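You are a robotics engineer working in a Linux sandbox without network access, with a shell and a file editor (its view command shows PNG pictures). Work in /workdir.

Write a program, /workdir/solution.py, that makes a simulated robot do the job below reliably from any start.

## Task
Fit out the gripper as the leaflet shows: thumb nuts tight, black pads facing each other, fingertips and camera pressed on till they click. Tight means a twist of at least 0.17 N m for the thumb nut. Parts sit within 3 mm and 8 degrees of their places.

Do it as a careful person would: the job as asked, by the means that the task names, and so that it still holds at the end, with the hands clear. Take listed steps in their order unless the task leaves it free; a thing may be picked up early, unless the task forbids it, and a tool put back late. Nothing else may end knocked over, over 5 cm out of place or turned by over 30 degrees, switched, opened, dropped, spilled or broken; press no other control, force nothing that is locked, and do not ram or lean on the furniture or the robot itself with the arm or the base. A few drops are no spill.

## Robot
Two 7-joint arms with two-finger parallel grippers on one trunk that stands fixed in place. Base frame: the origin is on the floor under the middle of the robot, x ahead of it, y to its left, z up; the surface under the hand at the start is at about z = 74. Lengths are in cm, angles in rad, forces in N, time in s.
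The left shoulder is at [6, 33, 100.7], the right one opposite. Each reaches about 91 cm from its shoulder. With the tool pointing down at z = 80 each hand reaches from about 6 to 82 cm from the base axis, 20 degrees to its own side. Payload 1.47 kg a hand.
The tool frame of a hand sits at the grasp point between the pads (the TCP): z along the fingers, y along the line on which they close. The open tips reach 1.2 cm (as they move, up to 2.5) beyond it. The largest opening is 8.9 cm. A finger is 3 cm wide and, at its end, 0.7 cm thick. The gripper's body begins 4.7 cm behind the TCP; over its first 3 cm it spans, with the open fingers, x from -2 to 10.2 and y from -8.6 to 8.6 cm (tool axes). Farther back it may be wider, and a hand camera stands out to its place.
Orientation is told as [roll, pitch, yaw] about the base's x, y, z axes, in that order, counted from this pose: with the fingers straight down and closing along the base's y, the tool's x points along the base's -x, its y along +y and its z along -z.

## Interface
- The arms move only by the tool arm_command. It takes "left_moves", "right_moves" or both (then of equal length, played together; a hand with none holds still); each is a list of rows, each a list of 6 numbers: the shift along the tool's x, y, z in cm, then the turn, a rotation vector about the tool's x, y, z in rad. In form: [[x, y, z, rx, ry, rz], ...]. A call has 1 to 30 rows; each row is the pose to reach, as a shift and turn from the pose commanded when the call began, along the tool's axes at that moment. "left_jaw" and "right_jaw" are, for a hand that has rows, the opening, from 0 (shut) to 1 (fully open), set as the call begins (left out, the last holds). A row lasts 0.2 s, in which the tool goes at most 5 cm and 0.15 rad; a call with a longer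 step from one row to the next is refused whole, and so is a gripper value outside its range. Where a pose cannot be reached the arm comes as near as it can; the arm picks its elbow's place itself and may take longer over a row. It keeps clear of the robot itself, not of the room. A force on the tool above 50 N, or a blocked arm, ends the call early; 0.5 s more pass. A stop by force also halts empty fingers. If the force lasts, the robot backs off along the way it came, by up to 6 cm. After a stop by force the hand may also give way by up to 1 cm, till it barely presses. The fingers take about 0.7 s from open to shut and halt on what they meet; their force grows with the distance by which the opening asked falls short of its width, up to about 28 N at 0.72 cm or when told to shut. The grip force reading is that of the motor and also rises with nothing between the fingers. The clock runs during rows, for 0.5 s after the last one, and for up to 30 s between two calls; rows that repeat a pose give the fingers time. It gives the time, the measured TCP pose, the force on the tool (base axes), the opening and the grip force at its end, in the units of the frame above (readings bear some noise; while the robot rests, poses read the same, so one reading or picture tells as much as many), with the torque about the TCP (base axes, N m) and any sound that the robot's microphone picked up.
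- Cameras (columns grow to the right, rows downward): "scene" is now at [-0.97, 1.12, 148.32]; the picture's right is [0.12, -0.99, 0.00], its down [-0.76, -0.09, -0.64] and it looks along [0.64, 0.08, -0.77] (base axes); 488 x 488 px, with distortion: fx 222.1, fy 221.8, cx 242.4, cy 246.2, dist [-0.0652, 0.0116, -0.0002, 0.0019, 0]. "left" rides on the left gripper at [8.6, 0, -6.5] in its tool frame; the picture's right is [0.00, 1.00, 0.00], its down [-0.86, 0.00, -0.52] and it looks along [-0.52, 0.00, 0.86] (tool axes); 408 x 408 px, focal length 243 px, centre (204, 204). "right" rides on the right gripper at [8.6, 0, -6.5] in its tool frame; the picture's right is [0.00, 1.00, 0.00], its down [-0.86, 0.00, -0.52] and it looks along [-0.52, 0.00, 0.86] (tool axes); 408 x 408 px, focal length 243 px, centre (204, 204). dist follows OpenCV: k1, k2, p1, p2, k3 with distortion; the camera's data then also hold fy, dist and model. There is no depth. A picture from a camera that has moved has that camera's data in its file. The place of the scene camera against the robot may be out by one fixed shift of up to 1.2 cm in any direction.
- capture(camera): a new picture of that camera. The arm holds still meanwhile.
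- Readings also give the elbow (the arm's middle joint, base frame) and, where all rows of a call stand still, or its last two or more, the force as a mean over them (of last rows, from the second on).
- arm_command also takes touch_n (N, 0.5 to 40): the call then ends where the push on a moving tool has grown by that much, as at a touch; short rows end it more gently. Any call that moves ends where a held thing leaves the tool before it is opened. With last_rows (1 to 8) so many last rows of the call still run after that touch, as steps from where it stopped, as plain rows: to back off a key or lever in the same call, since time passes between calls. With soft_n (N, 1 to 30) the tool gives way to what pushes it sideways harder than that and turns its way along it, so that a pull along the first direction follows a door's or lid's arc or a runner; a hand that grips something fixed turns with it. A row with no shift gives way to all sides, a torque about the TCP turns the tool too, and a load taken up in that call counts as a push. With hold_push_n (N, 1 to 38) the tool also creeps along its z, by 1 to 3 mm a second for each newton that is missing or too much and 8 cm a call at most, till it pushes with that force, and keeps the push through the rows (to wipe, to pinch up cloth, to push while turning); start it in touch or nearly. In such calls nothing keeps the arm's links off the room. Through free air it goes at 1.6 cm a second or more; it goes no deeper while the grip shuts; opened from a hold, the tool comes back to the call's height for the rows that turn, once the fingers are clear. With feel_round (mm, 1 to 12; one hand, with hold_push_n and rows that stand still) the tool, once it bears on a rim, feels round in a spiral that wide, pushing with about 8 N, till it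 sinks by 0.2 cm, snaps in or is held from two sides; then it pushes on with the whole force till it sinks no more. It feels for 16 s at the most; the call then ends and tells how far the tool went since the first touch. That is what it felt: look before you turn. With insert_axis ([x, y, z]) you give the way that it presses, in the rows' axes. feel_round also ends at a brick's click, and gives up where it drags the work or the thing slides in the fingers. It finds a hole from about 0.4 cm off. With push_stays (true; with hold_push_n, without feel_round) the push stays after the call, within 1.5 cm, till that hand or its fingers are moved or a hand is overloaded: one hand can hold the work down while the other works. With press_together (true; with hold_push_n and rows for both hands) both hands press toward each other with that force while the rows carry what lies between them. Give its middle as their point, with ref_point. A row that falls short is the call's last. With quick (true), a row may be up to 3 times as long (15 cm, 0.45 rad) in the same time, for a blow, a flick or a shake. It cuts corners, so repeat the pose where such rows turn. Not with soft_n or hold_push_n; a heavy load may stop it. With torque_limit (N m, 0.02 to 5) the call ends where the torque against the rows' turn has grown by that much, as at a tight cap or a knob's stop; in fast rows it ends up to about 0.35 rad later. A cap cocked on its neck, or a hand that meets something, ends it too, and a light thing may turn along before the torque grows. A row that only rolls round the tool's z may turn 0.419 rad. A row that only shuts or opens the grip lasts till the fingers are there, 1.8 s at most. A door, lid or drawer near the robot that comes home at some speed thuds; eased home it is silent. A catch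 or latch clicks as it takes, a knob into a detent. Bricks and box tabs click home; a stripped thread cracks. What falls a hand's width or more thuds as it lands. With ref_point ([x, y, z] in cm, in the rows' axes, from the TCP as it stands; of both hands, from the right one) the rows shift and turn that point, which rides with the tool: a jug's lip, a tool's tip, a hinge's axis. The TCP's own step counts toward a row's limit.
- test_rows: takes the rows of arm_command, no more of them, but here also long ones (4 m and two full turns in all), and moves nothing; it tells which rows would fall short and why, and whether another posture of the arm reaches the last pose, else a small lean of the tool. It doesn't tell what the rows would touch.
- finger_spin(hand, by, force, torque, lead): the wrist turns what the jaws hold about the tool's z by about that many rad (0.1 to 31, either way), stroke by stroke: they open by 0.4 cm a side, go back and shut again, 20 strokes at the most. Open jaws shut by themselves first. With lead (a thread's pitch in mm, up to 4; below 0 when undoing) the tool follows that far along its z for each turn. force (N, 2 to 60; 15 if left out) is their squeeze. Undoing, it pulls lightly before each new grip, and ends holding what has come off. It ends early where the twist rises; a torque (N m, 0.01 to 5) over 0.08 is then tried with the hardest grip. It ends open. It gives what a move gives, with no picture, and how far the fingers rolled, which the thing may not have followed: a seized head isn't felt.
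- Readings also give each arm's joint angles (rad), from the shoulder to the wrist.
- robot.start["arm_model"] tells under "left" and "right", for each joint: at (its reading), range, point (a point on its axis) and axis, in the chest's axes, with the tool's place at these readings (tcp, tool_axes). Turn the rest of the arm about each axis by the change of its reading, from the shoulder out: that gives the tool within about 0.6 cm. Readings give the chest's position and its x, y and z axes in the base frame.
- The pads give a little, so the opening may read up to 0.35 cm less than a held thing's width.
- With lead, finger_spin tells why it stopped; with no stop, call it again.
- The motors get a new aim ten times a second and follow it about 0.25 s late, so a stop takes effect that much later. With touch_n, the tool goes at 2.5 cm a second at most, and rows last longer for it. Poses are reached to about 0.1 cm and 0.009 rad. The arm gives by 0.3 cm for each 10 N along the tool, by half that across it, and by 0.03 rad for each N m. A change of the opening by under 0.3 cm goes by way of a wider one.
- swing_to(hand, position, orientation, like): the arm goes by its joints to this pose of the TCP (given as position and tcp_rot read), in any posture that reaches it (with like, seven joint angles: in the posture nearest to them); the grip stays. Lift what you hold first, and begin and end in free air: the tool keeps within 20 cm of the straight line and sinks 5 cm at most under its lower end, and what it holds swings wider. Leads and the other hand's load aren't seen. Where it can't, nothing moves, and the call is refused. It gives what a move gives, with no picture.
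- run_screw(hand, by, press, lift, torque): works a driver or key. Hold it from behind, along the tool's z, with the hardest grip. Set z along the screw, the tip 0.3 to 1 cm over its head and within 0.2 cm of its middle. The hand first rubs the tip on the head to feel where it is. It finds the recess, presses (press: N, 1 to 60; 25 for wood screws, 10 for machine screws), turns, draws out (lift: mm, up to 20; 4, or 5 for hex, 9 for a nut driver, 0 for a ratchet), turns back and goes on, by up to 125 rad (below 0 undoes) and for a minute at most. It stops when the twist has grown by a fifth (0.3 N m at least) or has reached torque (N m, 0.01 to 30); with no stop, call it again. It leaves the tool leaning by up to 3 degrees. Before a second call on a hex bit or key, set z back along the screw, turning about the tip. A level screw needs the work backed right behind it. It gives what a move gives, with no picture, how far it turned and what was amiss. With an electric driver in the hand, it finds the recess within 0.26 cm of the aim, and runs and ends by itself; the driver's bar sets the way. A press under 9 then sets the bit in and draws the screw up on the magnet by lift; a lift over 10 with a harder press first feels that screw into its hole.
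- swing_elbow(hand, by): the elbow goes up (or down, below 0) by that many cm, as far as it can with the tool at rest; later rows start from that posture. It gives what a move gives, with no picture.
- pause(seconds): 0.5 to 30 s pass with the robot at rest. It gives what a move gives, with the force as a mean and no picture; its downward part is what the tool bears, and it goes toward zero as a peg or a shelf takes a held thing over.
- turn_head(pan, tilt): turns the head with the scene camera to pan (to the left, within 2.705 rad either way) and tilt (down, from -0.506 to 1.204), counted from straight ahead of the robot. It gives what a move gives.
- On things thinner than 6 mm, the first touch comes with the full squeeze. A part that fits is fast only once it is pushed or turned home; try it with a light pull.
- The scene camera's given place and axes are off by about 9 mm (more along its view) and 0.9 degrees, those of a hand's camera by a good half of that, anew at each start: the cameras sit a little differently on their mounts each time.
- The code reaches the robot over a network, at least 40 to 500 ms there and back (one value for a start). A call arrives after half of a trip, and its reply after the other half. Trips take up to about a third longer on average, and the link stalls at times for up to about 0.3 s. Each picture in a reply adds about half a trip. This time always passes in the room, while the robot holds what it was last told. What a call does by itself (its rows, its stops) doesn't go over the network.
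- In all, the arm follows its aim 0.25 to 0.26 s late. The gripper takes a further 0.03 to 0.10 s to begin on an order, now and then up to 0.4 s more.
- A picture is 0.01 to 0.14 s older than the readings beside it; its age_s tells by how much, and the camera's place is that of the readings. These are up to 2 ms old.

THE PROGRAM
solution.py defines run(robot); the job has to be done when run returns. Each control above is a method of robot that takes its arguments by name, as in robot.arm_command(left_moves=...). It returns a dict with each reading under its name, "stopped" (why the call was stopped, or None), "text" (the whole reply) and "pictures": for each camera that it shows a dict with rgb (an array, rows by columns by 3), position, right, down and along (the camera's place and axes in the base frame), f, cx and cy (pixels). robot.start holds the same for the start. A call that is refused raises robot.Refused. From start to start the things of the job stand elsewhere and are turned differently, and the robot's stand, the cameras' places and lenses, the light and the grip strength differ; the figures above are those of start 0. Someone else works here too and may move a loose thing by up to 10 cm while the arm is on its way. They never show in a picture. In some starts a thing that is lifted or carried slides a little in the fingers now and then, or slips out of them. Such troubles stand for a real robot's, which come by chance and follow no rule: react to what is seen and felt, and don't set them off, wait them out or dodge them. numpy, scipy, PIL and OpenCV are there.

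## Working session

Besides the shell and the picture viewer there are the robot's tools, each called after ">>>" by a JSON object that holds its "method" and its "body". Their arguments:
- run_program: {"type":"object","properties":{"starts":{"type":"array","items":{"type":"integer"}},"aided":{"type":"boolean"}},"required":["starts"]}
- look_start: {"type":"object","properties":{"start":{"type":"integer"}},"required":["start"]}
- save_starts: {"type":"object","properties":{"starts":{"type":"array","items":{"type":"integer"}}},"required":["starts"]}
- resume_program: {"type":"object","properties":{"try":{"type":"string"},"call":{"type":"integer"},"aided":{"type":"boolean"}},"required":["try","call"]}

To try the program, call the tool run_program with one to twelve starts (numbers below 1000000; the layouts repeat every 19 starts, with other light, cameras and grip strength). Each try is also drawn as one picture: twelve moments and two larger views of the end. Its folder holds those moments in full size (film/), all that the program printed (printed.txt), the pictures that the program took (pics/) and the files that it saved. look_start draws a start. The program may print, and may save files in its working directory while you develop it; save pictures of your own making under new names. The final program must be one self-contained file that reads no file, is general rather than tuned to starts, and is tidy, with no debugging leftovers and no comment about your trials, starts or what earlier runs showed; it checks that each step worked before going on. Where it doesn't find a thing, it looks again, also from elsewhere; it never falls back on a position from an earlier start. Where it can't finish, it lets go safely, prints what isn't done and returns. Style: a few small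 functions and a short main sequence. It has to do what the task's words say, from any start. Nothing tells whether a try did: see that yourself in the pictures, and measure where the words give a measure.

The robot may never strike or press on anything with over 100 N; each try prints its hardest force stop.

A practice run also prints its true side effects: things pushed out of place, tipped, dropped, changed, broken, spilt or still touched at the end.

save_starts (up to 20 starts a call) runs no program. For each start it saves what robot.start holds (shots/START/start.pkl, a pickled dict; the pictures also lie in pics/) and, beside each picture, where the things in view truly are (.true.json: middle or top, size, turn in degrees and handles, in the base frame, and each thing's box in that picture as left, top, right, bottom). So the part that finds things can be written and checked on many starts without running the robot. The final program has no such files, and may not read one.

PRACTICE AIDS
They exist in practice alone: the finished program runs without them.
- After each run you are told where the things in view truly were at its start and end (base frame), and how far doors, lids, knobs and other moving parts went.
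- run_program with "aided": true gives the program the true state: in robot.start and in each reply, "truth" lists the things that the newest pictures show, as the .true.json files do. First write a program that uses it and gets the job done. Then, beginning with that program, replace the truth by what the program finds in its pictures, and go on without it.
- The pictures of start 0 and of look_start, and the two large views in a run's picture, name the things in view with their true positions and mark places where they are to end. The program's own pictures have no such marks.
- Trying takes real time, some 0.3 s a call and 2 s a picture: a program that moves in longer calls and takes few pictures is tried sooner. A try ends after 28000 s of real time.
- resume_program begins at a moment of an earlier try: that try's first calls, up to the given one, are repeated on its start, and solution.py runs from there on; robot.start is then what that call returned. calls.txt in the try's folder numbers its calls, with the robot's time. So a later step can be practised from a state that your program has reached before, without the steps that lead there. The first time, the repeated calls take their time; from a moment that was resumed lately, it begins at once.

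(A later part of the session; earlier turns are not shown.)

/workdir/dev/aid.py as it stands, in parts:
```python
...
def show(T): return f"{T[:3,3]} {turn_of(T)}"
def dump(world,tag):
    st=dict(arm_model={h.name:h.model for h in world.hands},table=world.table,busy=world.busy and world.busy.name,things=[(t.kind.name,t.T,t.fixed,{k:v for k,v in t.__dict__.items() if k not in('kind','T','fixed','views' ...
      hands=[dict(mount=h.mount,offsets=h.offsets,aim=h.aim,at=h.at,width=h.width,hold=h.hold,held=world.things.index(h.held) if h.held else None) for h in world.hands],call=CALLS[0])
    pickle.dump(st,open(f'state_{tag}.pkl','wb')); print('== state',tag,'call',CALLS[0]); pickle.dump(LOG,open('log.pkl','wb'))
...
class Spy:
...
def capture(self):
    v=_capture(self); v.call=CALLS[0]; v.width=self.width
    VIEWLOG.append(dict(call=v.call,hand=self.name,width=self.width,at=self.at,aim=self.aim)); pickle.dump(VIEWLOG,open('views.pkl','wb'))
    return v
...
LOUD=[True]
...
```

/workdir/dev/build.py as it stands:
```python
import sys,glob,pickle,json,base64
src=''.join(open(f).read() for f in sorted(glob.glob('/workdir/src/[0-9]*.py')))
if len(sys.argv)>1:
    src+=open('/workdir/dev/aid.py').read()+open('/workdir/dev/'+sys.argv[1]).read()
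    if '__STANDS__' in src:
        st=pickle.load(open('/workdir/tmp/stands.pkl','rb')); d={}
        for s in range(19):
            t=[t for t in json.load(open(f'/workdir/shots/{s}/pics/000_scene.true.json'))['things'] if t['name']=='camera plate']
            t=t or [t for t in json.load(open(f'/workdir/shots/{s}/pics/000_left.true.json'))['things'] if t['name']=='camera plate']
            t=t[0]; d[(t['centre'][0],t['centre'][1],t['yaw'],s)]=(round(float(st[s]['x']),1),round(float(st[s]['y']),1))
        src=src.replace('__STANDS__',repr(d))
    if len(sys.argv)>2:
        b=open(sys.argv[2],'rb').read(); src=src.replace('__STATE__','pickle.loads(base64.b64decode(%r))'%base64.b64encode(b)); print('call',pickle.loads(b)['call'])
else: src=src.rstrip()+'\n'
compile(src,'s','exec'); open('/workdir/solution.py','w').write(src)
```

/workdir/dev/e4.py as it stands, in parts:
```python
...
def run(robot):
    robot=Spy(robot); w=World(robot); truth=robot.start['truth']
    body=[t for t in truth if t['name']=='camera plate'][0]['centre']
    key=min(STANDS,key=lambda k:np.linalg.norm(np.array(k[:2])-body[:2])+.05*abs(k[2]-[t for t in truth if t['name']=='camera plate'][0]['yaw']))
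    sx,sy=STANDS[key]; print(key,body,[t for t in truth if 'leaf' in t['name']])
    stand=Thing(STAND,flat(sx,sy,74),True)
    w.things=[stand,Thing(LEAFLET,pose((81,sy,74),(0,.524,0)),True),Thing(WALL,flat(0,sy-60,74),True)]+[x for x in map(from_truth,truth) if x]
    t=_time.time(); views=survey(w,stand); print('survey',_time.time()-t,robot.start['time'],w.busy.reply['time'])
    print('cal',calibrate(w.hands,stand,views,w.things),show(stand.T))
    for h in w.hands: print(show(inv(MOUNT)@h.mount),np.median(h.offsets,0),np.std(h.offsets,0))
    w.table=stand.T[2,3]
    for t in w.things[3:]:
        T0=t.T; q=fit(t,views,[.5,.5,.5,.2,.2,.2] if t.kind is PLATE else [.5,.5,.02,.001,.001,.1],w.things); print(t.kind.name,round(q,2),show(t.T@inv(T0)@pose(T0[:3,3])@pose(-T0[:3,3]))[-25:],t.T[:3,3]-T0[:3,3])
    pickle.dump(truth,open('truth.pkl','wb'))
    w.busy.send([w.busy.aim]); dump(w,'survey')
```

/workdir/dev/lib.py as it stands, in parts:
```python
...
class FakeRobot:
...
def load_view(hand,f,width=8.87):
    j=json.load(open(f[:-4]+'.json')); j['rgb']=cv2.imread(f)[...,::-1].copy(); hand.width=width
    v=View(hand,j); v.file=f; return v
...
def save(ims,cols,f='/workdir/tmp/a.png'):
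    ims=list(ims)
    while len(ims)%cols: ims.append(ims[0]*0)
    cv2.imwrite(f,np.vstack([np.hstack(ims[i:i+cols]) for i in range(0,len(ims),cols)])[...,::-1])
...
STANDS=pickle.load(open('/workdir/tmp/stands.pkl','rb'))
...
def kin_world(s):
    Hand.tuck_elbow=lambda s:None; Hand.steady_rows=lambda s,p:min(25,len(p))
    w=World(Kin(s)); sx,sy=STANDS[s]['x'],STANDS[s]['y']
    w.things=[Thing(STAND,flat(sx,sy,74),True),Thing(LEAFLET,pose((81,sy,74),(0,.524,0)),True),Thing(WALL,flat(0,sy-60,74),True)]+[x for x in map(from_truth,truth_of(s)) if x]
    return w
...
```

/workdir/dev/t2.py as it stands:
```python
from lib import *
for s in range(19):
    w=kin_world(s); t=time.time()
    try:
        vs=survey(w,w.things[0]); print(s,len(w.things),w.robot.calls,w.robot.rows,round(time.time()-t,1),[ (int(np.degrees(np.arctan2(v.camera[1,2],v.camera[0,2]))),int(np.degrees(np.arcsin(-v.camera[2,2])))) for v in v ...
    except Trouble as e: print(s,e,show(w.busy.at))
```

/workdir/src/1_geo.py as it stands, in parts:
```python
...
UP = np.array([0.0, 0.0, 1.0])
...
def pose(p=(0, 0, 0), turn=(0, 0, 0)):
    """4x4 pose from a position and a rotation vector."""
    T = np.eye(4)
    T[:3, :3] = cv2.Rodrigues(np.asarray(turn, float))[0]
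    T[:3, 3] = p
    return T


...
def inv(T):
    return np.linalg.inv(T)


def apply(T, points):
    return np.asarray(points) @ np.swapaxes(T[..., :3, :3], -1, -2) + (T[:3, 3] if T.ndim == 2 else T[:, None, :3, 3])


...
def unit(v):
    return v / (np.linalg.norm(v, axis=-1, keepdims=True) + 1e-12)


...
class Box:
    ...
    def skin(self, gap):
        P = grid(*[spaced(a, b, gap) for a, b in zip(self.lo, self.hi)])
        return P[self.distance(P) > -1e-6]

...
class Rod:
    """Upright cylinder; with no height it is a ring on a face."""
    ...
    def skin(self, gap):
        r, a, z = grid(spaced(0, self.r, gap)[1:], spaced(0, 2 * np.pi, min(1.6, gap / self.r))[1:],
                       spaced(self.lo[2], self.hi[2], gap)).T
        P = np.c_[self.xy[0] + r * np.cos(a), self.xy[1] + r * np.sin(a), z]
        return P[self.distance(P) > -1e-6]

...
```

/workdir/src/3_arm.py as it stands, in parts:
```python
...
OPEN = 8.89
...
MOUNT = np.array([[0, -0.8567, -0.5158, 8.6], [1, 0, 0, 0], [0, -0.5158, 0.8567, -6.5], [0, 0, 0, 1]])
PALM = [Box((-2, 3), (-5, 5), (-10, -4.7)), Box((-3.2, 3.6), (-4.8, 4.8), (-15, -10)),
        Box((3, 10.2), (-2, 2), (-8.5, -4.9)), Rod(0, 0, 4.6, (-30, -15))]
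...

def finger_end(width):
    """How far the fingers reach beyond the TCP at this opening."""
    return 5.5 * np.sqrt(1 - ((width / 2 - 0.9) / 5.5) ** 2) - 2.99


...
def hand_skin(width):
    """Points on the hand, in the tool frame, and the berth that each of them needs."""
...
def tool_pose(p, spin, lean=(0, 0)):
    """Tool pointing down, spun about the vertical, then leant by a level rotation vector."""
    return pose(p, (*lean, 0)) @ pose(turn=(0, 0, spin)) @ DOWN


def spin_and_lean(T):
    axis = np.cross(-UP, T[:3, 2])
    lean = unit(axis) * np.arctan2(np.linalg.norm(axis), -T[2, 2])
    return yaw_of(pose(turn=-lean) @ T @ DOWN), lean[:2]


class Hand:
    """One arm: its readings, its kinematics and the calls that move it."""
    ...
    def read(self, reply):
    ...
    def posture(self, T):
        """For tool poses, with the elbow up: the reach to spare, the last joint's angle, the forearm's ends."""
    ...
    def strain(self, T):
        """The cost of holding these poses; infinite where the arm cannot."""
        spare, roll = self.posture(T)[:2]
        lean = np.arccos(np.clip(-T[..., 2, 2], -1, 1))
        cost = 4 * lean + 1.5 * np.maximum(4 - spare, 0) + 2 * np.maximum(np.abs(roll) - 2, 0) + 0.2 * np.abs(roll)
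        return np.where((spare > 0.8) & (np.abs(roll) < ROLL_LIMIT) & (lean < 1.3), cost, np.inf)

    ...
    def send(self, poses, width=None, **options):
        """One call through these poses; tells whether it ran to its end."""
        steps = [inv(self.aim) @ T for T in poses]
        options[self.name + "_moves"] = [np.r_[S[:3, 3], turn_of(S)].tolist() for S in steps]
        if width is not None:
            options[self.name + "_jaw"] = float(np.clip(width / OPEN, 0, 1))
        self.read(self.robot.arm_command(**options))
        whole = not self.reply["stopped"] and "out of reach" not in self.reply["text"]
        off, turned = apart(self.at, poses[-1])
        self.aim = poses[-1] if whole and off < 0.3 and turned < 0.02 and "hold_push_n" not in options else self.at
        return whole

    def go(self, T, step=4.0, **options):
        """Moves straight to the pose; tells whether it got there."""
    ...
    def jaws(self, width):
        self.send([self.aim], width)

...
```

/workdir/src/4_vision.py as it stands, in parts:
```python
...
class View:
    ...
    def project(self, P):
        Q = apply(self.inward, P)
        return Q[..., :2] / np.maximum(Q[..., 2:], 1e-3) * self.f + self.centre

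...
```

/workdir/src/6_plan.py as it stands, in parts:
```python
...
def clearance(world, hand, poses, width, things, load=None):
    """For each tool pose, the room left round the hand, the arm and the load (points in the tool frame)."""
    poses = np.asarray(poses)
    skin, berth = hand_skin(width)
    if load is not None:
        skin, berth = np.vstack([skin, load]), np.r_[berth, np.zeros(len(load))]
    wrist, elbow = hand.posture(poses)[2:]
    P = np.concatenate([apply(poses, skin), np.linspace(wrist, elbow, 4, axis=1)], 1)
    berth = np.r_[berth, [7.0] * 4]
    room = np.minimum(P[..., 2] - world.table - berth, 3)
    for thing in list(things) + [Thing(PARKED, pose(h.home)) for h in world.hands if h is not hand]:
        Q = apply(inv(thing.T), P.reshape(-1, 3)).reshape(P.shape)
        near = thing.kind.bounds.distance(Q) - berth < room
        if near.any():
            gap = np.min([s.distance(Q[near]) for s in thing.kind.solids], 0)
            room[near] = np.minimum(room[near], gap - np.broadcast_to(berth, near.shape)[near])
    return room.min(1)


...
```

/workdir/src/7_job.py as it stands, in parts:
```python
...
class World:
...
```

View /workdir/tmp/a.png

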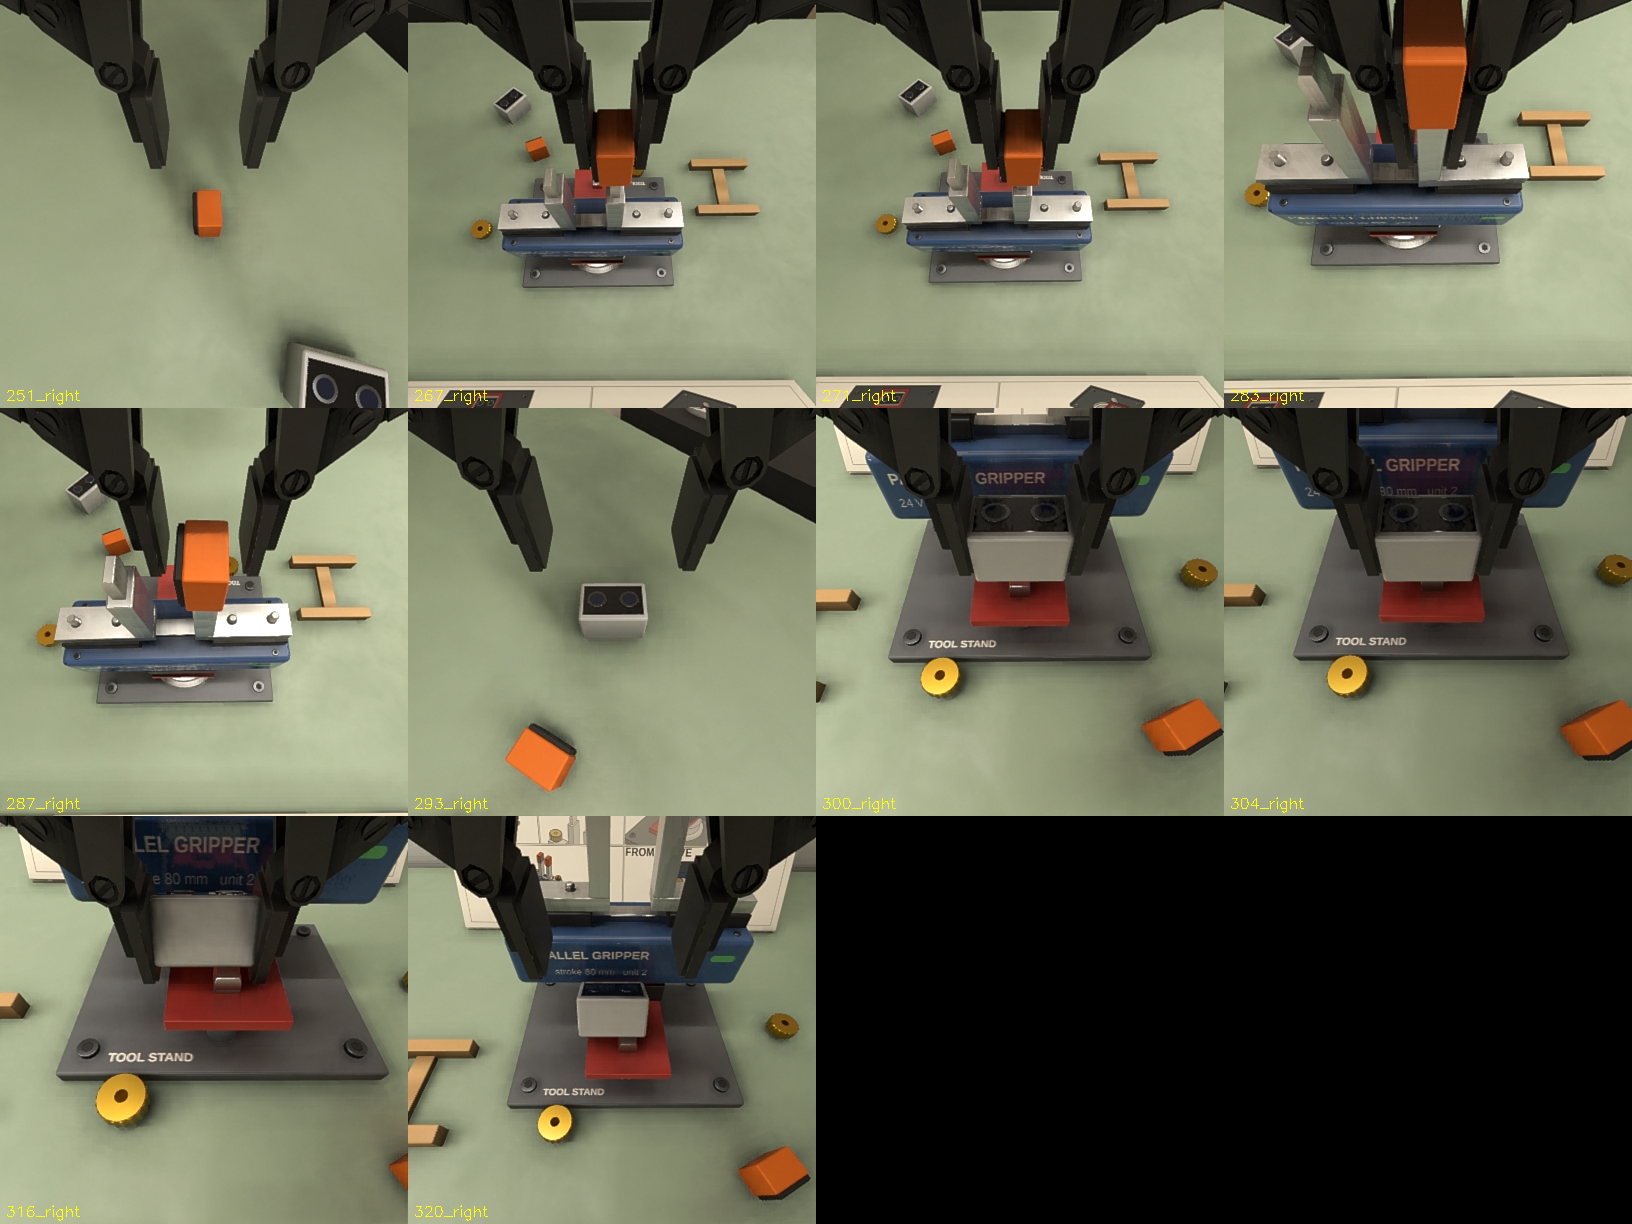

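```bash
cd /workdir; ls runs/019_start16/film; python3 -c "
import cv2,glob
for f in sorted(glob.glob('runs/019_start16/film/*')): print(f,cv2.imread(f).shape)"
```

```text
00_188s.png
01_198s.png
02_209s.png
03_232s.png
04_246s.png
05_260s.png
06_274s.png
07_288s.png
08_307s.png
09_341s.png
10_363s.png
11_369s.png
runs/019_start16/film/00_188s.png (400, 640, 3)
runs/019_start16/film/01_198s.png (400, 640, 3)
runs/019_start16/film/02_209s.png (400, 640, 3)
runs/019_start16/film/03_232s.png (400, 640, 3)
runs/019_start16/film/04_246s.png (400, 640, 3)
runs/019_start16/film/05_260s.png (400, 640, 3)
runs/019_start16/film/06_274s.png (400, 640, 3)
runs/019_start16/film/07_288s.png (400, 640, 3)
runs/019_start16/film/08_307s.png (400, 640, 3)
runs/019_start16/film/09_341s.png (400, 640, 3)
runs/019_start16/film/10_363s.png (400, 640, 3)
runs/019_start16/film/11_369s.png (400, 640, 3)
```

View /workdir/runs/019_start16/film.png

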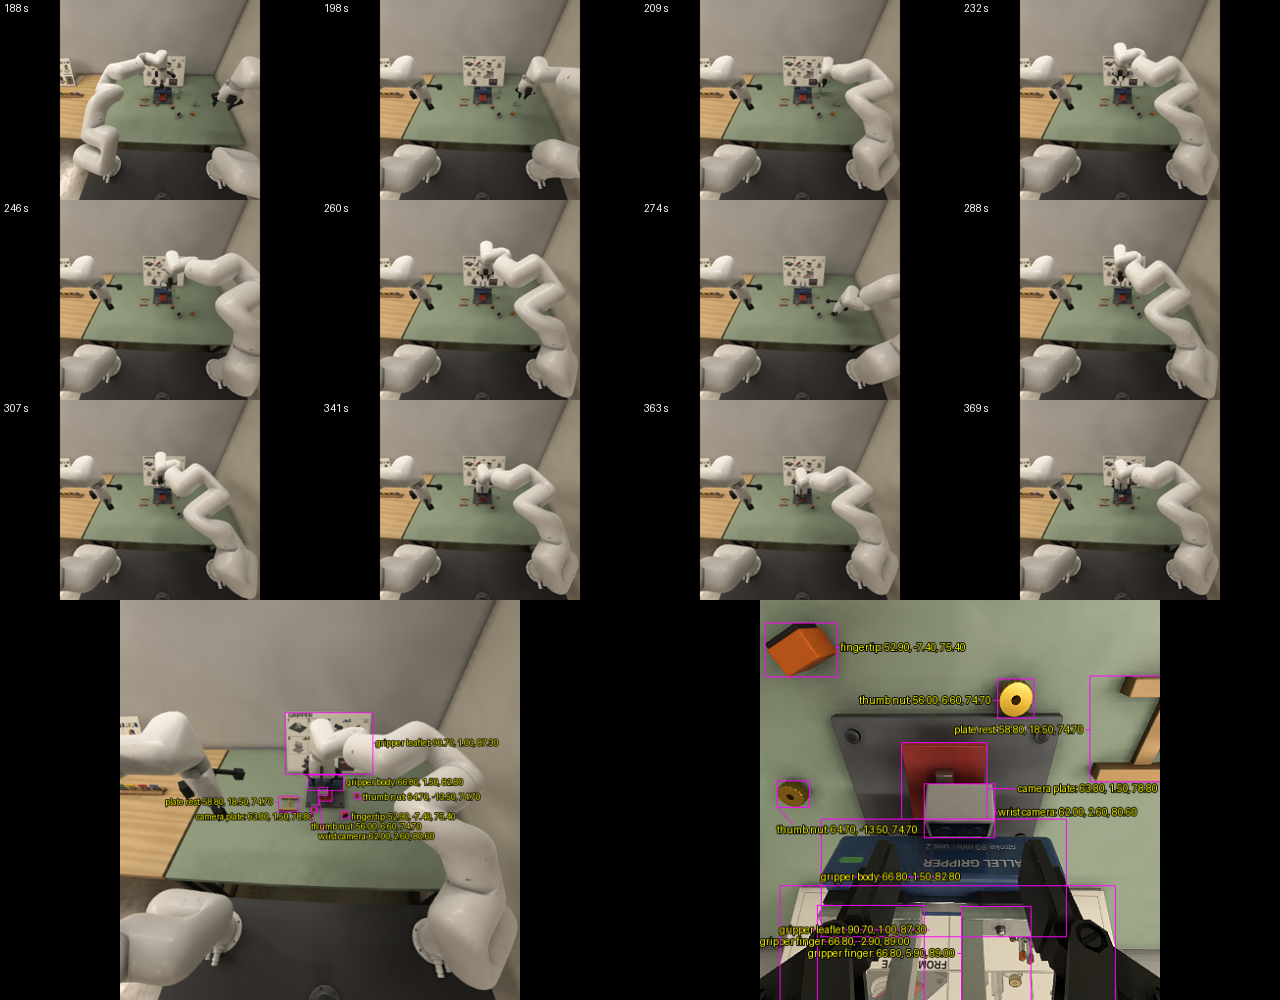

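```bash
cd /workdir; cat > tmp/q.py <<'EOF'
import pickle,numpy as np,sys
np.set_printoptions(suppress=True,precision=3,linewidth=200)
L=pickle.load(open('runs/019_start16/log.pkl','rb'))
for i,(n,k,r) in enumerate(L):
    if 47<=i<=66 and n!='capture': print(204+i,n,len(k.get('right_moves',[])),np.array(k['right_moves'][-1]) if 'right_moves' in k else '',r['right_position'],r['right_tcp_rot'],r['right_force'],r['right_torque'],r['right_joint angles'],r['right_elbow'])
EOF
python3 tmp/q.py; cat dev/hand0.py | head -30
```

```text
251 arm_command 3 [-0.002 -0.001 -3.2   -0.     0.    -0.   ] [44.67, -12.34, 79.95] [0.0, 0.002, -2.229] [-0.5, -0.3, -1.6] [0.04, -0.03, 0.01] [1.299, 0.267, -0.798, 2.351, 0.326, 0.627, -0.661] [12.73, -23.15, 128.02]
252 arm_command 18 [13.76   1.518 -3.806  0.003  0.001 -2.226] [54.35, -2.3, 83.65] [-0.002, 0.004, -0.004] [-0.3, 0.3, -0.8] [0.02, 0.0, 0.01] [0.834, 0.51, -0.311, 1.766, 0.192, 0.901, -2.697] [19.73, -20.35, 123.76]
253 arm_command 3 [-5.898  3.771 -0.021  0.    -0.     0.   ] [60.35, 1.53, 83.72] [-0.002, 0.004, -0.005] [-0.2, -0.1, -0.7] [0.02, 0.0, 0.02] [0.777, 0.752, -0.3, 1.368, 0.234, 1.061, -2.698] [23.92, -17.84, 118.7]
254 arm_command 1 [ 0.  0.  0.  0. -0.  0.] [60.37, 1.5, 83.75] [-0.002, 0.004, -0.005] [-0.2, -0.1, 0.0] [0.01, 0.01, 0.02] [0.777, 0.75, -0.3, 1.368, 0.234, 1.061, -2.698] [23.92, -17.84, 118.7]
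256 arm_command 1 [-0.063  0.138  1.153  0.002  0.014 -0.   ] [60.53, 1.75, 82.99] [-0.001, 0.002, 0.0] [-1.1, 1.8, 4.0] [-0.2, -0.36, 0.09] [0.771, 0.77, -0.291, 1.358, 0.232, 1.051, -2.7] [24.22, -17.46, 118.34]
257 arm_command 1 [0. 0. 0. 0. 0. 0.] [60.52, 1.74, 83.0] [-0.003, 0.002, 0.0] [-0.1, -0.3, 4.2] [-0.09, -0.29, 0.02] [0.771, 0.77, -0.293, 1.358, 0.232, 1.052, -2.7] [24.16, -17.47, 118.4]
259 arm_command 1 [ 0.118 -0.211  0.362 -0.007  0.012  0.003] [60.5, 1.73, 83.03] [0.004, 0.007, 0.004] [-1.0, 1.5, 8.2] [-0.31, -0.6, 0.08] [0.766, 0.766, -0.286, 1.36, 0.236, 1.052, -2.709] [24.41, -17.47, 118.18]
260 arm_command 1 [ 0.  0. -0.  0.  0.  0.] [60.53, 1.75, 83.01] [0.002, 0.004, 0.002] [-0.1, 1.6, 8.6] [-0.32, -0.52, 0.06] [0.768, 0.768, -0.288, 1.36, 0.234, 1.049, -2.704] [24.14, -17.46, 118.28]
261 arm_command 7 [-0.015 -0.008  2.1    0.    -0.     0.   ] [60.58, 1.86, 82.99] [0.002, -0.009, 0.002] [-1.1, 0.3, 0.5] [-0.03, -0.15, 0.01] [0.771, 0.763, -0.286, 1.37, 0.227, 1.033, -2.697] [24.21, -17.31, 118.44]
262 arm_command 16 [ 0.013 -0.003  1.5    0.     0.    -0.   ] [60.74, 2.21, 82.69] [-0.002, -0.038, 0.007] [-0.7, -0.1, 1.1] [-0.05, -0.12, -0.02] [0.784, 0.761, -0.288, 1.391, 0.209, 0.99, -2.686] [24.05, -17.07, 118.65]
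263 arm_command 16 [ 0.057  0.003  1.499 -0.     0.     0.   ] [61.14, 2.44, 82.46] [0.002, -0.077, 0.003] [0.6, -1.0, 1.0] [0.0, -0.1, -0.01] [0.796, 0.754, -0.29, 1.421, 0.194, 0.932, -2.669] [23.83, -17.0, 118.9]
264 arm_command 16 [ 0.115 -0.003  1.496  0.     0.     0.   ] [61.33, 2.53, 82.11] [0.002, -0.084, 0.003] [-3.7, -4.6, 16.1] [-0.18, 0.09, -0.03] [0.791, 0.764, -0.284, 1.414, 0.19, 0.922, -2.667] [23.85, -17.0, 118.49]
265 arm_command 16 [ 0.126 -0.003  1.495  0.     0.    -0.   ] [61.47, 2.58, 81.16] [0.0, -0.089, 0.005] [-4.0, -3.4, 20.8] [-0.39, 0.13, 0.01] [0.789, 0.78, -0.281, 1.415, 0.187, 0.901, -2.663] [24.14, -16.83, 118.01]
266 arm_command 16 [ 0.133  0.     1.494 -0.     0.     0.   ] [61.5, 2.6, 81.13] [-0.007, -0.09, -0.002] [-16.3, -10.3, 43.0] [-0.84, 0.36, -0.21] [0.791, 0.787, -0.283, 1.407, 0.18, 0.906, -2.651] [24.27, -16.49, 117.93]
267 arm_command 16 [ 0.135  0.01   1.494 -0.     0.    -0.   ] [61.47, 2.63, 81.15] [-0.012, -0.09, -0.004] [-3.0, -0.5, 4.3] [-0.15, 0.05, -0.03] [0.787, 0.784, -0.276, 1.407, 0.168, 0.909, -2.641] [24.14, -16.81, 117.84]
268 arm_command 1 [0. 0. 0. 0. 0. 0.] [61.48, 2.63, 81.15] [-0.012, -0.09, -0.004] [-2.9, -0.4, 4.5] [-0.17, 0.04, -0.02] [0.787, 0.784, -0.276, 1.407, 0.168, 0.909, -2.641] [24.14, -16.81, 117.84]
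270 arm_command 1 [0. 0. 0. 0. 0. 0.] [61.44, 2.63, 81.11] [-0.014, -0.093, -0.002] [-1.2, 0.2, -0.3] [-0.01, -0.06, 0.04] [0.791, 0.782, -0.276, 1.412, 0.164, 0.904, -2.639] [24.14, -16.81, 117.84]


class Hand:
    def __init__(self, robot, name):
        self.robot, self.name = robot, name
        self.read(robot.start)
        self.aim = self.at.copy()

    def read(self, reply):
        self.reply = reply
        self.at = pose(reply[self.name + "_position"]) @ DOWN
        self.at[:3, :3] = Rotation.from_euler("xyz", reply[self.name + "_tcp_rot"]).as_matrix() @ DOWN[:3, :3]
        self.width = reply[self.name + "_gripper_width"]
        self.force = np.array(reply[self.name + "_force"])
        self.joints = reply[self.name + "_joint angles"]

    def send(self, poses, width=None, **options):
        for k in range(0, len(poses), 20):
            steps = [inv(self.aim) @ T for T in poses[k:k + 20]]
            options[self.name + "_moves"] = [[float(x) for x in np.r_[S[:3, 3], turn_of(S)]] for S in steps]
            if width is not None:
                options[self.name + "_jaw"] = float(np.clip(width / 8.89, 0, 1))
            self.read(self.robot.arm_command(**options))
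            self.aim = poses[k:k + 20][-1]
            if self.reply["stopped"] or "out of reach" in self.reply["text"]:
                self.aim = self.at.copy()
                return False
        return True

    def go(self, T, step=4.0, **kw):
```

```bash
cd /workdir; cat > dev/e9.py <<'EOF'
def run(robot):
    robot=Spy(robot); w=World(robot); L,R=w.hands
    R.go(tool_pose((45,-10,100),0))
    # left camera looking level along -y
    T=np.eye(4); a=unit(np.array([0.0,-1,0.12])); 
    C=np.eye(4); C[:3,2]=a; C[:3,1]=-unit(UP-a*(a@UP)); C[:3,0]=np.cross(C[:3,1],C[:3,2]); C[:3,3]=(45,26,106)
    T=C@inv(MOUNT); print(show(T),spin_and_lean(T),L.strain(T))
    L.go(tool_pose((45,25,105),-np.pi/2))
    print(L.go(T))
    out=[]
    for s in (0,np.pi/2,np.pi,-np.pi/2):
        R.go(tool_pose((45,-10,100),s)); R.send([R.aim]); v=L.capture(); out.append((R.at,v.camera,R.width))
    R.go(tool_pose((45,-10,100),0)); R.jaws(3); R.send([R.aim]); v=L.capture(); out.append((R.at,v.camera,R.width))
    pickle.dump(out,open('out.pkl','wb'))
EOF
python3 dev/build.py e9.py
```

```text
(no output)
```

>>> {"method": "run_program", "body": {"starts": [16], "aided": true}}

```text
start 16: the program ran to its end; ended at 55 s after 35 calls; force stops 0; side effects: none; picture: runs/020_start16/film.png
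truly, at the start (base frame, cm): camera plate middle [51.1, 20.2, 74.8], turned -178.0 degrees; gripper body middle [68.9, 30.3, 78.1], turned -160.0 degrees; gripper finger middle [71.6, -13.0, 77.6], turned 95.0 degrees; gripper finger middle [57.3, -29.8, 77.6], turned -76.0 degrees; thumb nut middle [56.0, 6.6, 74.7], turned 111.0 degrees; fingertip middle [46.8, -24.1, 75.4], turned 157.0 degrees; thumb nut middle [64.7, -13.5, 74.7], turned -42.0 degrees; fingertip middle [52.9, -7.4, 75.4], turned 24.0 degrees; wrist camera middle [44.7, -12.2, 75.4], turned -38.0 degrees; plate rest middle [58.8, 18.5, 74.7], turned -90.0 degrees
truly, at the end (base frame, cm): camera plate middle [51.1, 20.2, 74.8], turned -178.0 degrees; gripper body middle [68.9, 30.3, 78.1], turned -160.0 degrees; gripper finger middle [71.6, -13.0, 77.6], turned 95.0 degrees; gripper finger middle [57.3, -29.8, 77.6], turned -76.0 degrees; thumb nut middle [56.0, 6.6, 74.7], turned 111.0 degrees; fingertip middle [46.8, -24.1, 75.4], turned 157.0 degrees; thumb nut middle [64.7, -13.5, 74.7], turned -42.0 degrees; fingertip middle [52.9, -7.4, 75.4], turned 24.0 degrees; wrist camera middle [44.7, -12.2, 75.4], turned -38.0 degrees; plate rest middle [58.8, 18.5, 74.7], turned -90.0 degrees
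[ 45.     15.588 103.206] [ 0.71  -0.71   1.452] (np.float64(1.5707963267948966), array([-2.232,  0.   ])) inf
True
```

```bash
cd /workdir; cat > tmp/q.py <<'EOF'
import sys; sys.path.insert(0,'/workdir/dev')
from lib import *
out=pickle.load(open('runs/020_start16/out.pkl','rb')); fs=sorted(f for f in glob.glob('runs/020_start16/pics/*.png') if '/000_' not in f); R=FakeRobot(0); ims=[]
for (at,cam,w),f in list(zip(out,fs))[:4]:
    v=load_view(Hand(R,'left'),f); z=3
    im=cv2.resize((v.rgb**.7*255).astype(np.uint8),None,fx=z,fy=z,interpolation=cv2.INTER_CUBIC)
    ax=0 if abs(at[0,0])>.5 else 1
    for a in range(-12,13,2):
        for b in range(-30,4,2):
            p=np.zeros(3); p[ax]=a; p[2]=b; u=(v.project(apply(at,p))+.5)*z-.5
            cv2.circle(im,(int(u[0]),int(u[1])),2,(255,0,0) if a==0 or b%10==0 else (0,255,255),-1)
    c=v.project(apply(at,(0,0,-13)))*z
    ims.append(cv2.getRectSubPix(im,(620,800),tuple(map(float,c)))[::-1,::-1])
save(ims,2)
EOF
python3 tmp/q.py
```

```text
(no output)
```

View /workdir/tmp/a.png

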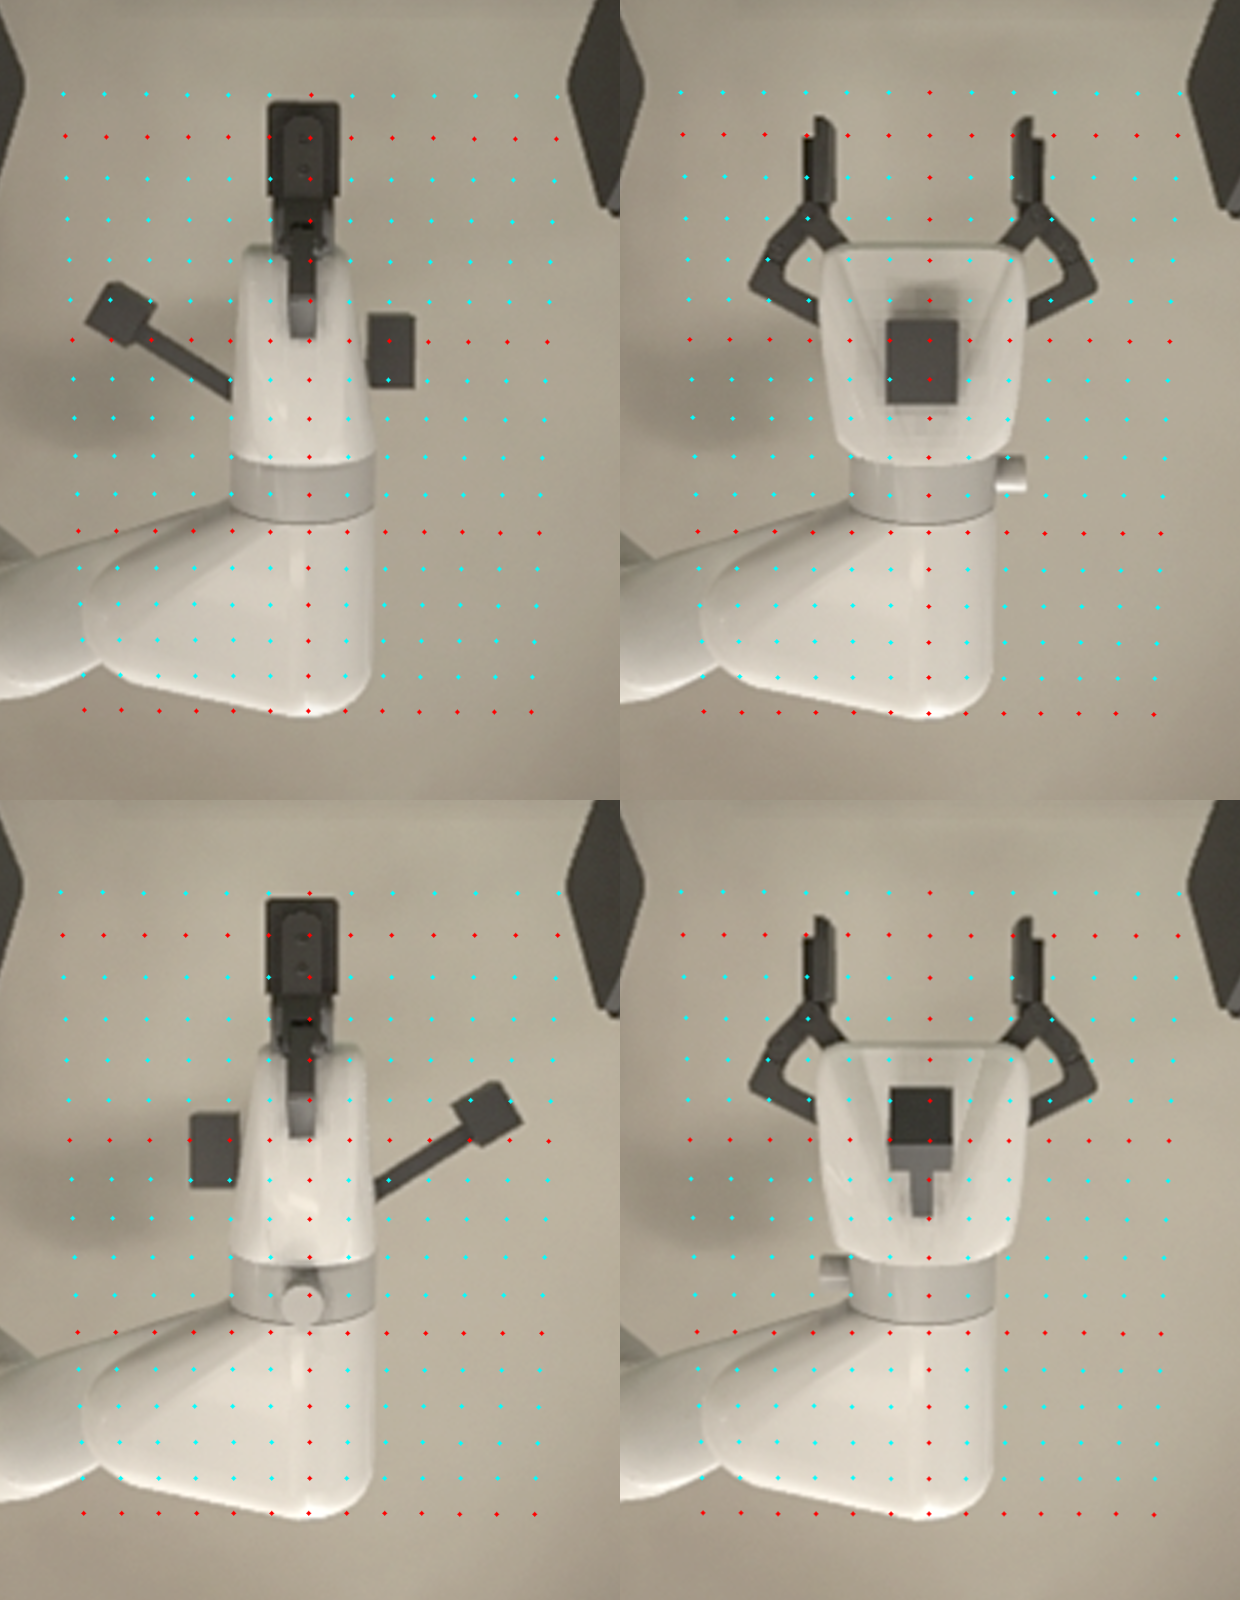

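```bash
cd /workdir; python3 - <<'EOF'
import re
s=open('src/3_arm.py').read()
a=s.index('PALM = ['); b=s.index('def finger_end')
s=s[:a]+'''PALM = [Box((-2.2, 2.4), (-5.1, 5.1), (-9, -4.7)), Box((-3.6, 3.6), (-5, 5), (-15.5, -9)),
        Box((-5.8, -3), (-1.8, 1.8), (-12.3, -8.2)), Box((7.6, 11.3), (-1.5, 1.5), (-10.2, -6.4)),
        Box((3, 8), (-0.7, 0.7), (-13, -8.7)), Rod(0, 0, 5.4, (-19, -15.5)), Rod(0, 0, 4, (-30, -19))]
PALM_SKIN = np.vstack([s.skin(gap) for s, gap in zip(PALM, (1.3, 1.9, 1.3, 1.3, 1.7, 2.7, 4))])


'''+s[b:]
s=s.replace('''        self.aim = poses[-1] if whole and off < 0.3 and turned < 0.02 and "hold_push_n" not in options else self.at
''','''        astray = (off > 0.3 or turned > 0.02) and np.linalg.norm(self.force) < 2.5
        self.aim = poses[-1] if whole and not astray else self.at
''')
open('src/3_arm.py','w').write(s)
EOF
python3 - <<'EOF'
import sys; sys.path.insert(0,'/workdir/dev')
from lib import *
print(len(PALM_SKIN),len(hand_skin(3)[0]))
for s in range(19):
    w=kin_world(s); R=w.hands[1]; print(s,w.hands[0].at[:3,3],R.at[:3,3],np.array(w.robot.start['right_elbow']),R.posture(R.at)[3],STANDS[s]['y'].round(1),clearance(w,R,[R.at],OPEN,w.things), w.robot.start['right_tcp_rot'])
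EOF
python3 dev/t2.py
```

```text
541 765
0 [ 44.36  13.14 102.37] [ 42.94 -17.24 104.76] [  5.13 -37.21 130.34] [  6.822 -39.716 122.588] 11.5 [1.778] [0.0, 0.0, 0.0]
1 [ 43.53  15.74 103.74] [ 36.5  -14.2  110.24] [  1.52 -37.57 129.9 ] [  5.577 -40.896 122.21 ] 10.8 [1.268] [0.0, 0.0, 0.0]
2 [ 43.47  15.87 102.86] [ 42.16 -19.12 107.57] [  5.04 -39.89 129.4 ] [  5.895 -40.003 122.521] 6.0 [3.] [0.0, 0.0, 0.0]
3 [ 42.6   18.07 105.02] [ 46.3  -27.48 101.83] [  5.77 -40.41 129.6 ] [  5.067 -39.687 122.612] 6.8 [3.] [0.001, 0.0, 0.0]
4 [ 40.96  21.57 110.04] [ 44.12 -13.99 101.28] [  7.47 -35.63 130.04] [  8.931 -38.802 122.669] 11.9 [2.287] [0.0, 0.0, 0.0]
5 [ 40.44  22.5  105.97] [ 44.43 -12.94 102.5 ] [  7.79 -34.1  130.4 ] [  9.828 -38.334 122.659] 11.5 [3.] [0.0, 0.0, 0.0]
6 [ 34.93  17.66 109.98] [ 42.38 -18.65 103.47] [  5.14 -40.07 129.82] [  5.459 -40.201 122.466] 6.8 [3.] [0.0, 0.0, 0.0]
7 [ 43.74  15.02 101.55] [ 42.   -19.37 104.17] [  3.06 -36.94 129.87] [  4.913 -40.362 122.392] 11.2 [1.414] [0.0, 0.0, 0.0]
8 [ 41.01  21.45 108.81] [ 37.43 -11.54 109.43] [  4.21 -38.06 130.09] [  7.442 -39.886 122.533] 1.5 [3.] [0.0, 0.0, 0.0]
9 [ 42.6   18.09 103.88] [ 42.85 -17.48 106.79] [  8.84 -43.31 128.35] [  7.01  -39.629 122.62 ] 2.1 [3.] [0.0, -0.002, 0.0]
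10 [ 44.77  11.75 104.58] [ 45.06 -25.25 101.07] [  6.38 -43.16 128.69] [  4.566 -39.911 122.556] 1.3 [3.] [0.0, 0.0, 0.0]
11 [ 42.81  17.58 104.8 ] [ 43.46 -15.92 102.38] [  6.38 -37.18 130.17] [  7.543 -39.44  122.637] 10.5 [3.] [0.0, 0.0, 0.0]
12 [ 37.47  11.33 110.91] [ 41.79 -19.91 101.11] [  5.75 -42.52 128.97] [  4.062 -40.63  122.351] 6.7 [3.] [0.0, 0.0, 0.0]
13 [ 35.9   15.65 109.66] [ 41.74 -19.94 101.91] [  2.83 -36.66 129.86] [  4.092 -40.618 122.328] 12.0 [0.391] [0.0, 0.0, 0.0]
14 [ 45.43  20.1  104.32] [ 44.51 -21.9  101.04] [  6.67 -41.77 129.2 ] [  5.398 -39.938 122.578] 6.5 [3.] [0.0, 0.0, 0.0]
15 [ 41.24  21.02 109.32] [ 47.85 -23.74 100.38] [  7.39 -36.39 130.24] [  7.624 -39.298 122.67 ] 11.6 [2.104] [0.0, 0.0, 0.0]
16 [ 42.96  17.24 101.64] [ 41.67 -20.16 105.25] [  7.88 -46.07 127.47] [  4.424 -40.478 122.315] 1.2 [3.] [0.0, -0.002, 0.0]
17 [ 41.62  20.24 105.01] [ 44.43 -12.97 105.42] [  7.51 -34.78 130.64] [ 10.254 -38.113 122.702] 11.7 [3.] [0.0, 0.0, 0.0]
18 [ 36.44  14.3  107.83] [ 41.22 -21.02 108.26] [  7.6  -45.9  127.43] [  4.43  -40.4   122.326] 1.8 [3.] [0.0, 0.0, 0.0]
0 13 39 296 5.7 [(14, 58), (-29, 58), (60, 58), (0, 36), (-75, 70), (-90, 58), (-45, 58), (-15, 58), (-15, 58), (-14, 47), (14, 36), (-179, 81), (90, 47), (14, 58)]
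1 13 39 298 3.9 [(14, 58), (-29, 58), (59, 58), (0, 36), (-59, 70), (-89, 58), (-44, 58), (0, 58), (-15, 58), (-14, 47), (14, 36), (165, 81), (90, 47), (14, 58)]
2 13 34 248 1.5 [(14, 58), (29, 58), (29, 58), (0, 36), (-60, 58), (-90, 47), (-15, 58), (-14, 58), (-15, 58), (-14, 47), (0, 36), (-180, 81), (75, 47), (14, 58)]
3 13 33 210 1.6 [(14, 58), (29, 58), (44, 58), (0, 36), (-75, 58), (-90, 58), (-60, 58), (-14, 58), (-15, 58), (-30, 47), (14, 36), (164, 81), (89, 47), (14, 58)]
4 13 39 313 7.2 [(14, 58), (-29, 58), (59, 58), (0, 36), (-45, 70), (-89, 58), (-44, 58), (-29, 58), (-15, 58), (-15, 47), (14, 36), (-179, 81), (90, 47), (29, 58)]
5 13 39 301 5.5 [(14, 58), (-29, 58), (60, 58), (0, 36), (-59, 70), (-89, 58), (-44, 58), (-15, 58), (-15, 58), (-14, 47), (14, 36), (165, 81), (90, 47), (14, 58)]
6 13 33 208 1.6 [(14, 58), (29, 58), (44, 58), (0, 36), (-90, 70), (-89, 58), (-59, 58), (-14, 58), (-15, 58), (-30, 47), (14, 36), (150, 81), (90, 47), (14, 58)]
7 13 39 301 4.2 [(14, 58), (-29, 58), (60, 58), (0, 36), (-59, 70), (-89, 58), (-44, 58), (0, 58), (-15, 58), (-15, 47), (15, 36), (165, 81), (89, 47), (14, 58)]
8 13 34 239 1.5 [(15, 58), (15, 58), (30, 47), (0, 36), (-150, 81), (-89, 47), (-14, 58), (-15, 58), (-15, 58), (-30, 47), (0, 36), (165, 81), (90, 47), (14, 58)]
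9 13 34 245 1.7 [(14, 58), (14, 58), (44, 58), (0, 36), (-75, 58), (-90, 58), (-15, 58), (-15, 58), (-15, 58), (-29, 58), (0, 36), (90, 58), (104, 47), (14, 58)]
10 13 34 248 1.9 [(14, 58), (14, 58), (44, 58), (0, 36), (-75, 58), (-105, 58), (-14, 58), (-14, 58), (-15, 58), (-45, 58), (0, 36), (89, 58), (104, 58), (14, 58)]
11 13 36 288 2.3 [(14, 58), (-29, 58), (60, 58), (0, 36), (-59, 70), (-89, 58), (-44, 58), (0, 58), (-15, 58), (-14, 47), (14, 36), (165, 81), (90, 47), (14, 58)]
12 12 33 209 1.5 [(14, 58), (29, 58), (44, 58), (0, 36), (-90, 70), (-89, 58), (-59, 58), (-14, 58), (-15, 58), (-30, 47), (14, 36), (150, 81), (89, 47), (14, 58)]
13 the right hand has no free way [ 41.74 -19.94 101.91] [0.    3.142 0.   ]
14 13 34 245 1.5 [(14, 58), (29, 58), (44, 58), (0, 36), (-75, 58), (-90, 47), (-15, 58), (-14, 58), (-15, 58), (-14, 47), (0, 36), (-180, 81), (75, 47), (14, 58)]
15 13 39 299 4.7 [(14, 58), (-29, 58), (59, 58), (0, 36), (-59, 70), (-89, 58), (-44, 58), (-15, 58), (-15, 58), (-14, 47), (14, 36), (164, 81), (89, 47), (14, 58)]
16 13 34 247 1.6 [(14, 58), (14, 58), (44, 58), (0, 36), (-75, 58), (-105, 58), (-14, 58), (-15, 58), (-15, 58), (-45, 58), (0, 36), (90, 58), (104, 58), (14, 58)]
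17 13 39 304 6.0 [(14, 58), (-29, 58), (60, 58), (0, 36), (-59, 70), (-89, 58), (-44, 58), (-15, 58), (-15, 58), (-14, 47), (14, 36), (165, 81), (90, 47), (29, 58)]
18 13 34 248 1.7 [(14, 58), (14, 58), (44, 58), (0, 36), (-75, 58), (-105, 58), (-14, 58), (-14, 58), (-15, 58), (-45, 58), (0, 36), (90, 58), (104, 58), (14, 58)]
```

```bash
cd /workdir; sed -i 's/berth = np.r_\[berth, \[7.0\] \* 4\]/berth = np.r_[berth, 7, 7, 6, 5]/' src/6_plan.py; python3 dev/t2.py | cut -c1-30; python3 - <<'EOF'
s=open('/workdir/dev/e4.py').read()
s=s.replace("    pickle.dump(truth,open('truth.pkl','wb'))","    pickle.dump((truth,TRUTH),open('truth.pkl','wb'))")
s=s.replace("robot=Spy(robot);","robot=Spy(robot); LOUD[0]=False;").replace("print(key,body,[t for t in truth if 'leaf' in t['name']])","print(key)").replace("print(t.kind.name,round(q,2),show(t.T@inv(T0)@pose(T0[:3,3])@pose(-T0[:3,3]))[-25:],t.T[:3,3]-T0[:3,3])","print(t.kind.name[-4:],round(q,2),end='; ')")
open('/workdir/dev/e4.py','w').write(s)
EOF
python3 dev/build.py e4.py
```

```text
0 13 35 282 1.8 [(14, 58), (-2
1 13 35 287 1.7 [(14, 58), (-2
2 13 34 248 1.2 [(14, 58), (29
3 13 33 210 1.4 [(14, 58), (29
4 13 35 293 1.4 [(14, 58), (-2
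5 13 35 286 1.4 [(14, 58), (-2
6 13 33 208 1.4 [(14, 58), (29
7 13 35 287 1.5 [(14, 58), (-2
8 13 34 239 1.4 [(15, 58), (15
9 13 34 245 1.6 [(14, 58), (14
10 13 34 248 1.6 [(14, 58), (1
11 13 35 286 1.6 [(14, 58), (-
12 12 33 209 1.4 [(14, 58), (2
13 13 35 290 1.6 [(14, 58), (-
14 13 34 245 1.3 [(14, 58), (2
15 13 35 287 1.5 [(14, 58), (-
16 13 34 247 1.7 [(14, 58), (1
17 13 35 288 1.5 [(14, 58), (-
18 13 34 248 1.5 [(14, 58), (1
```

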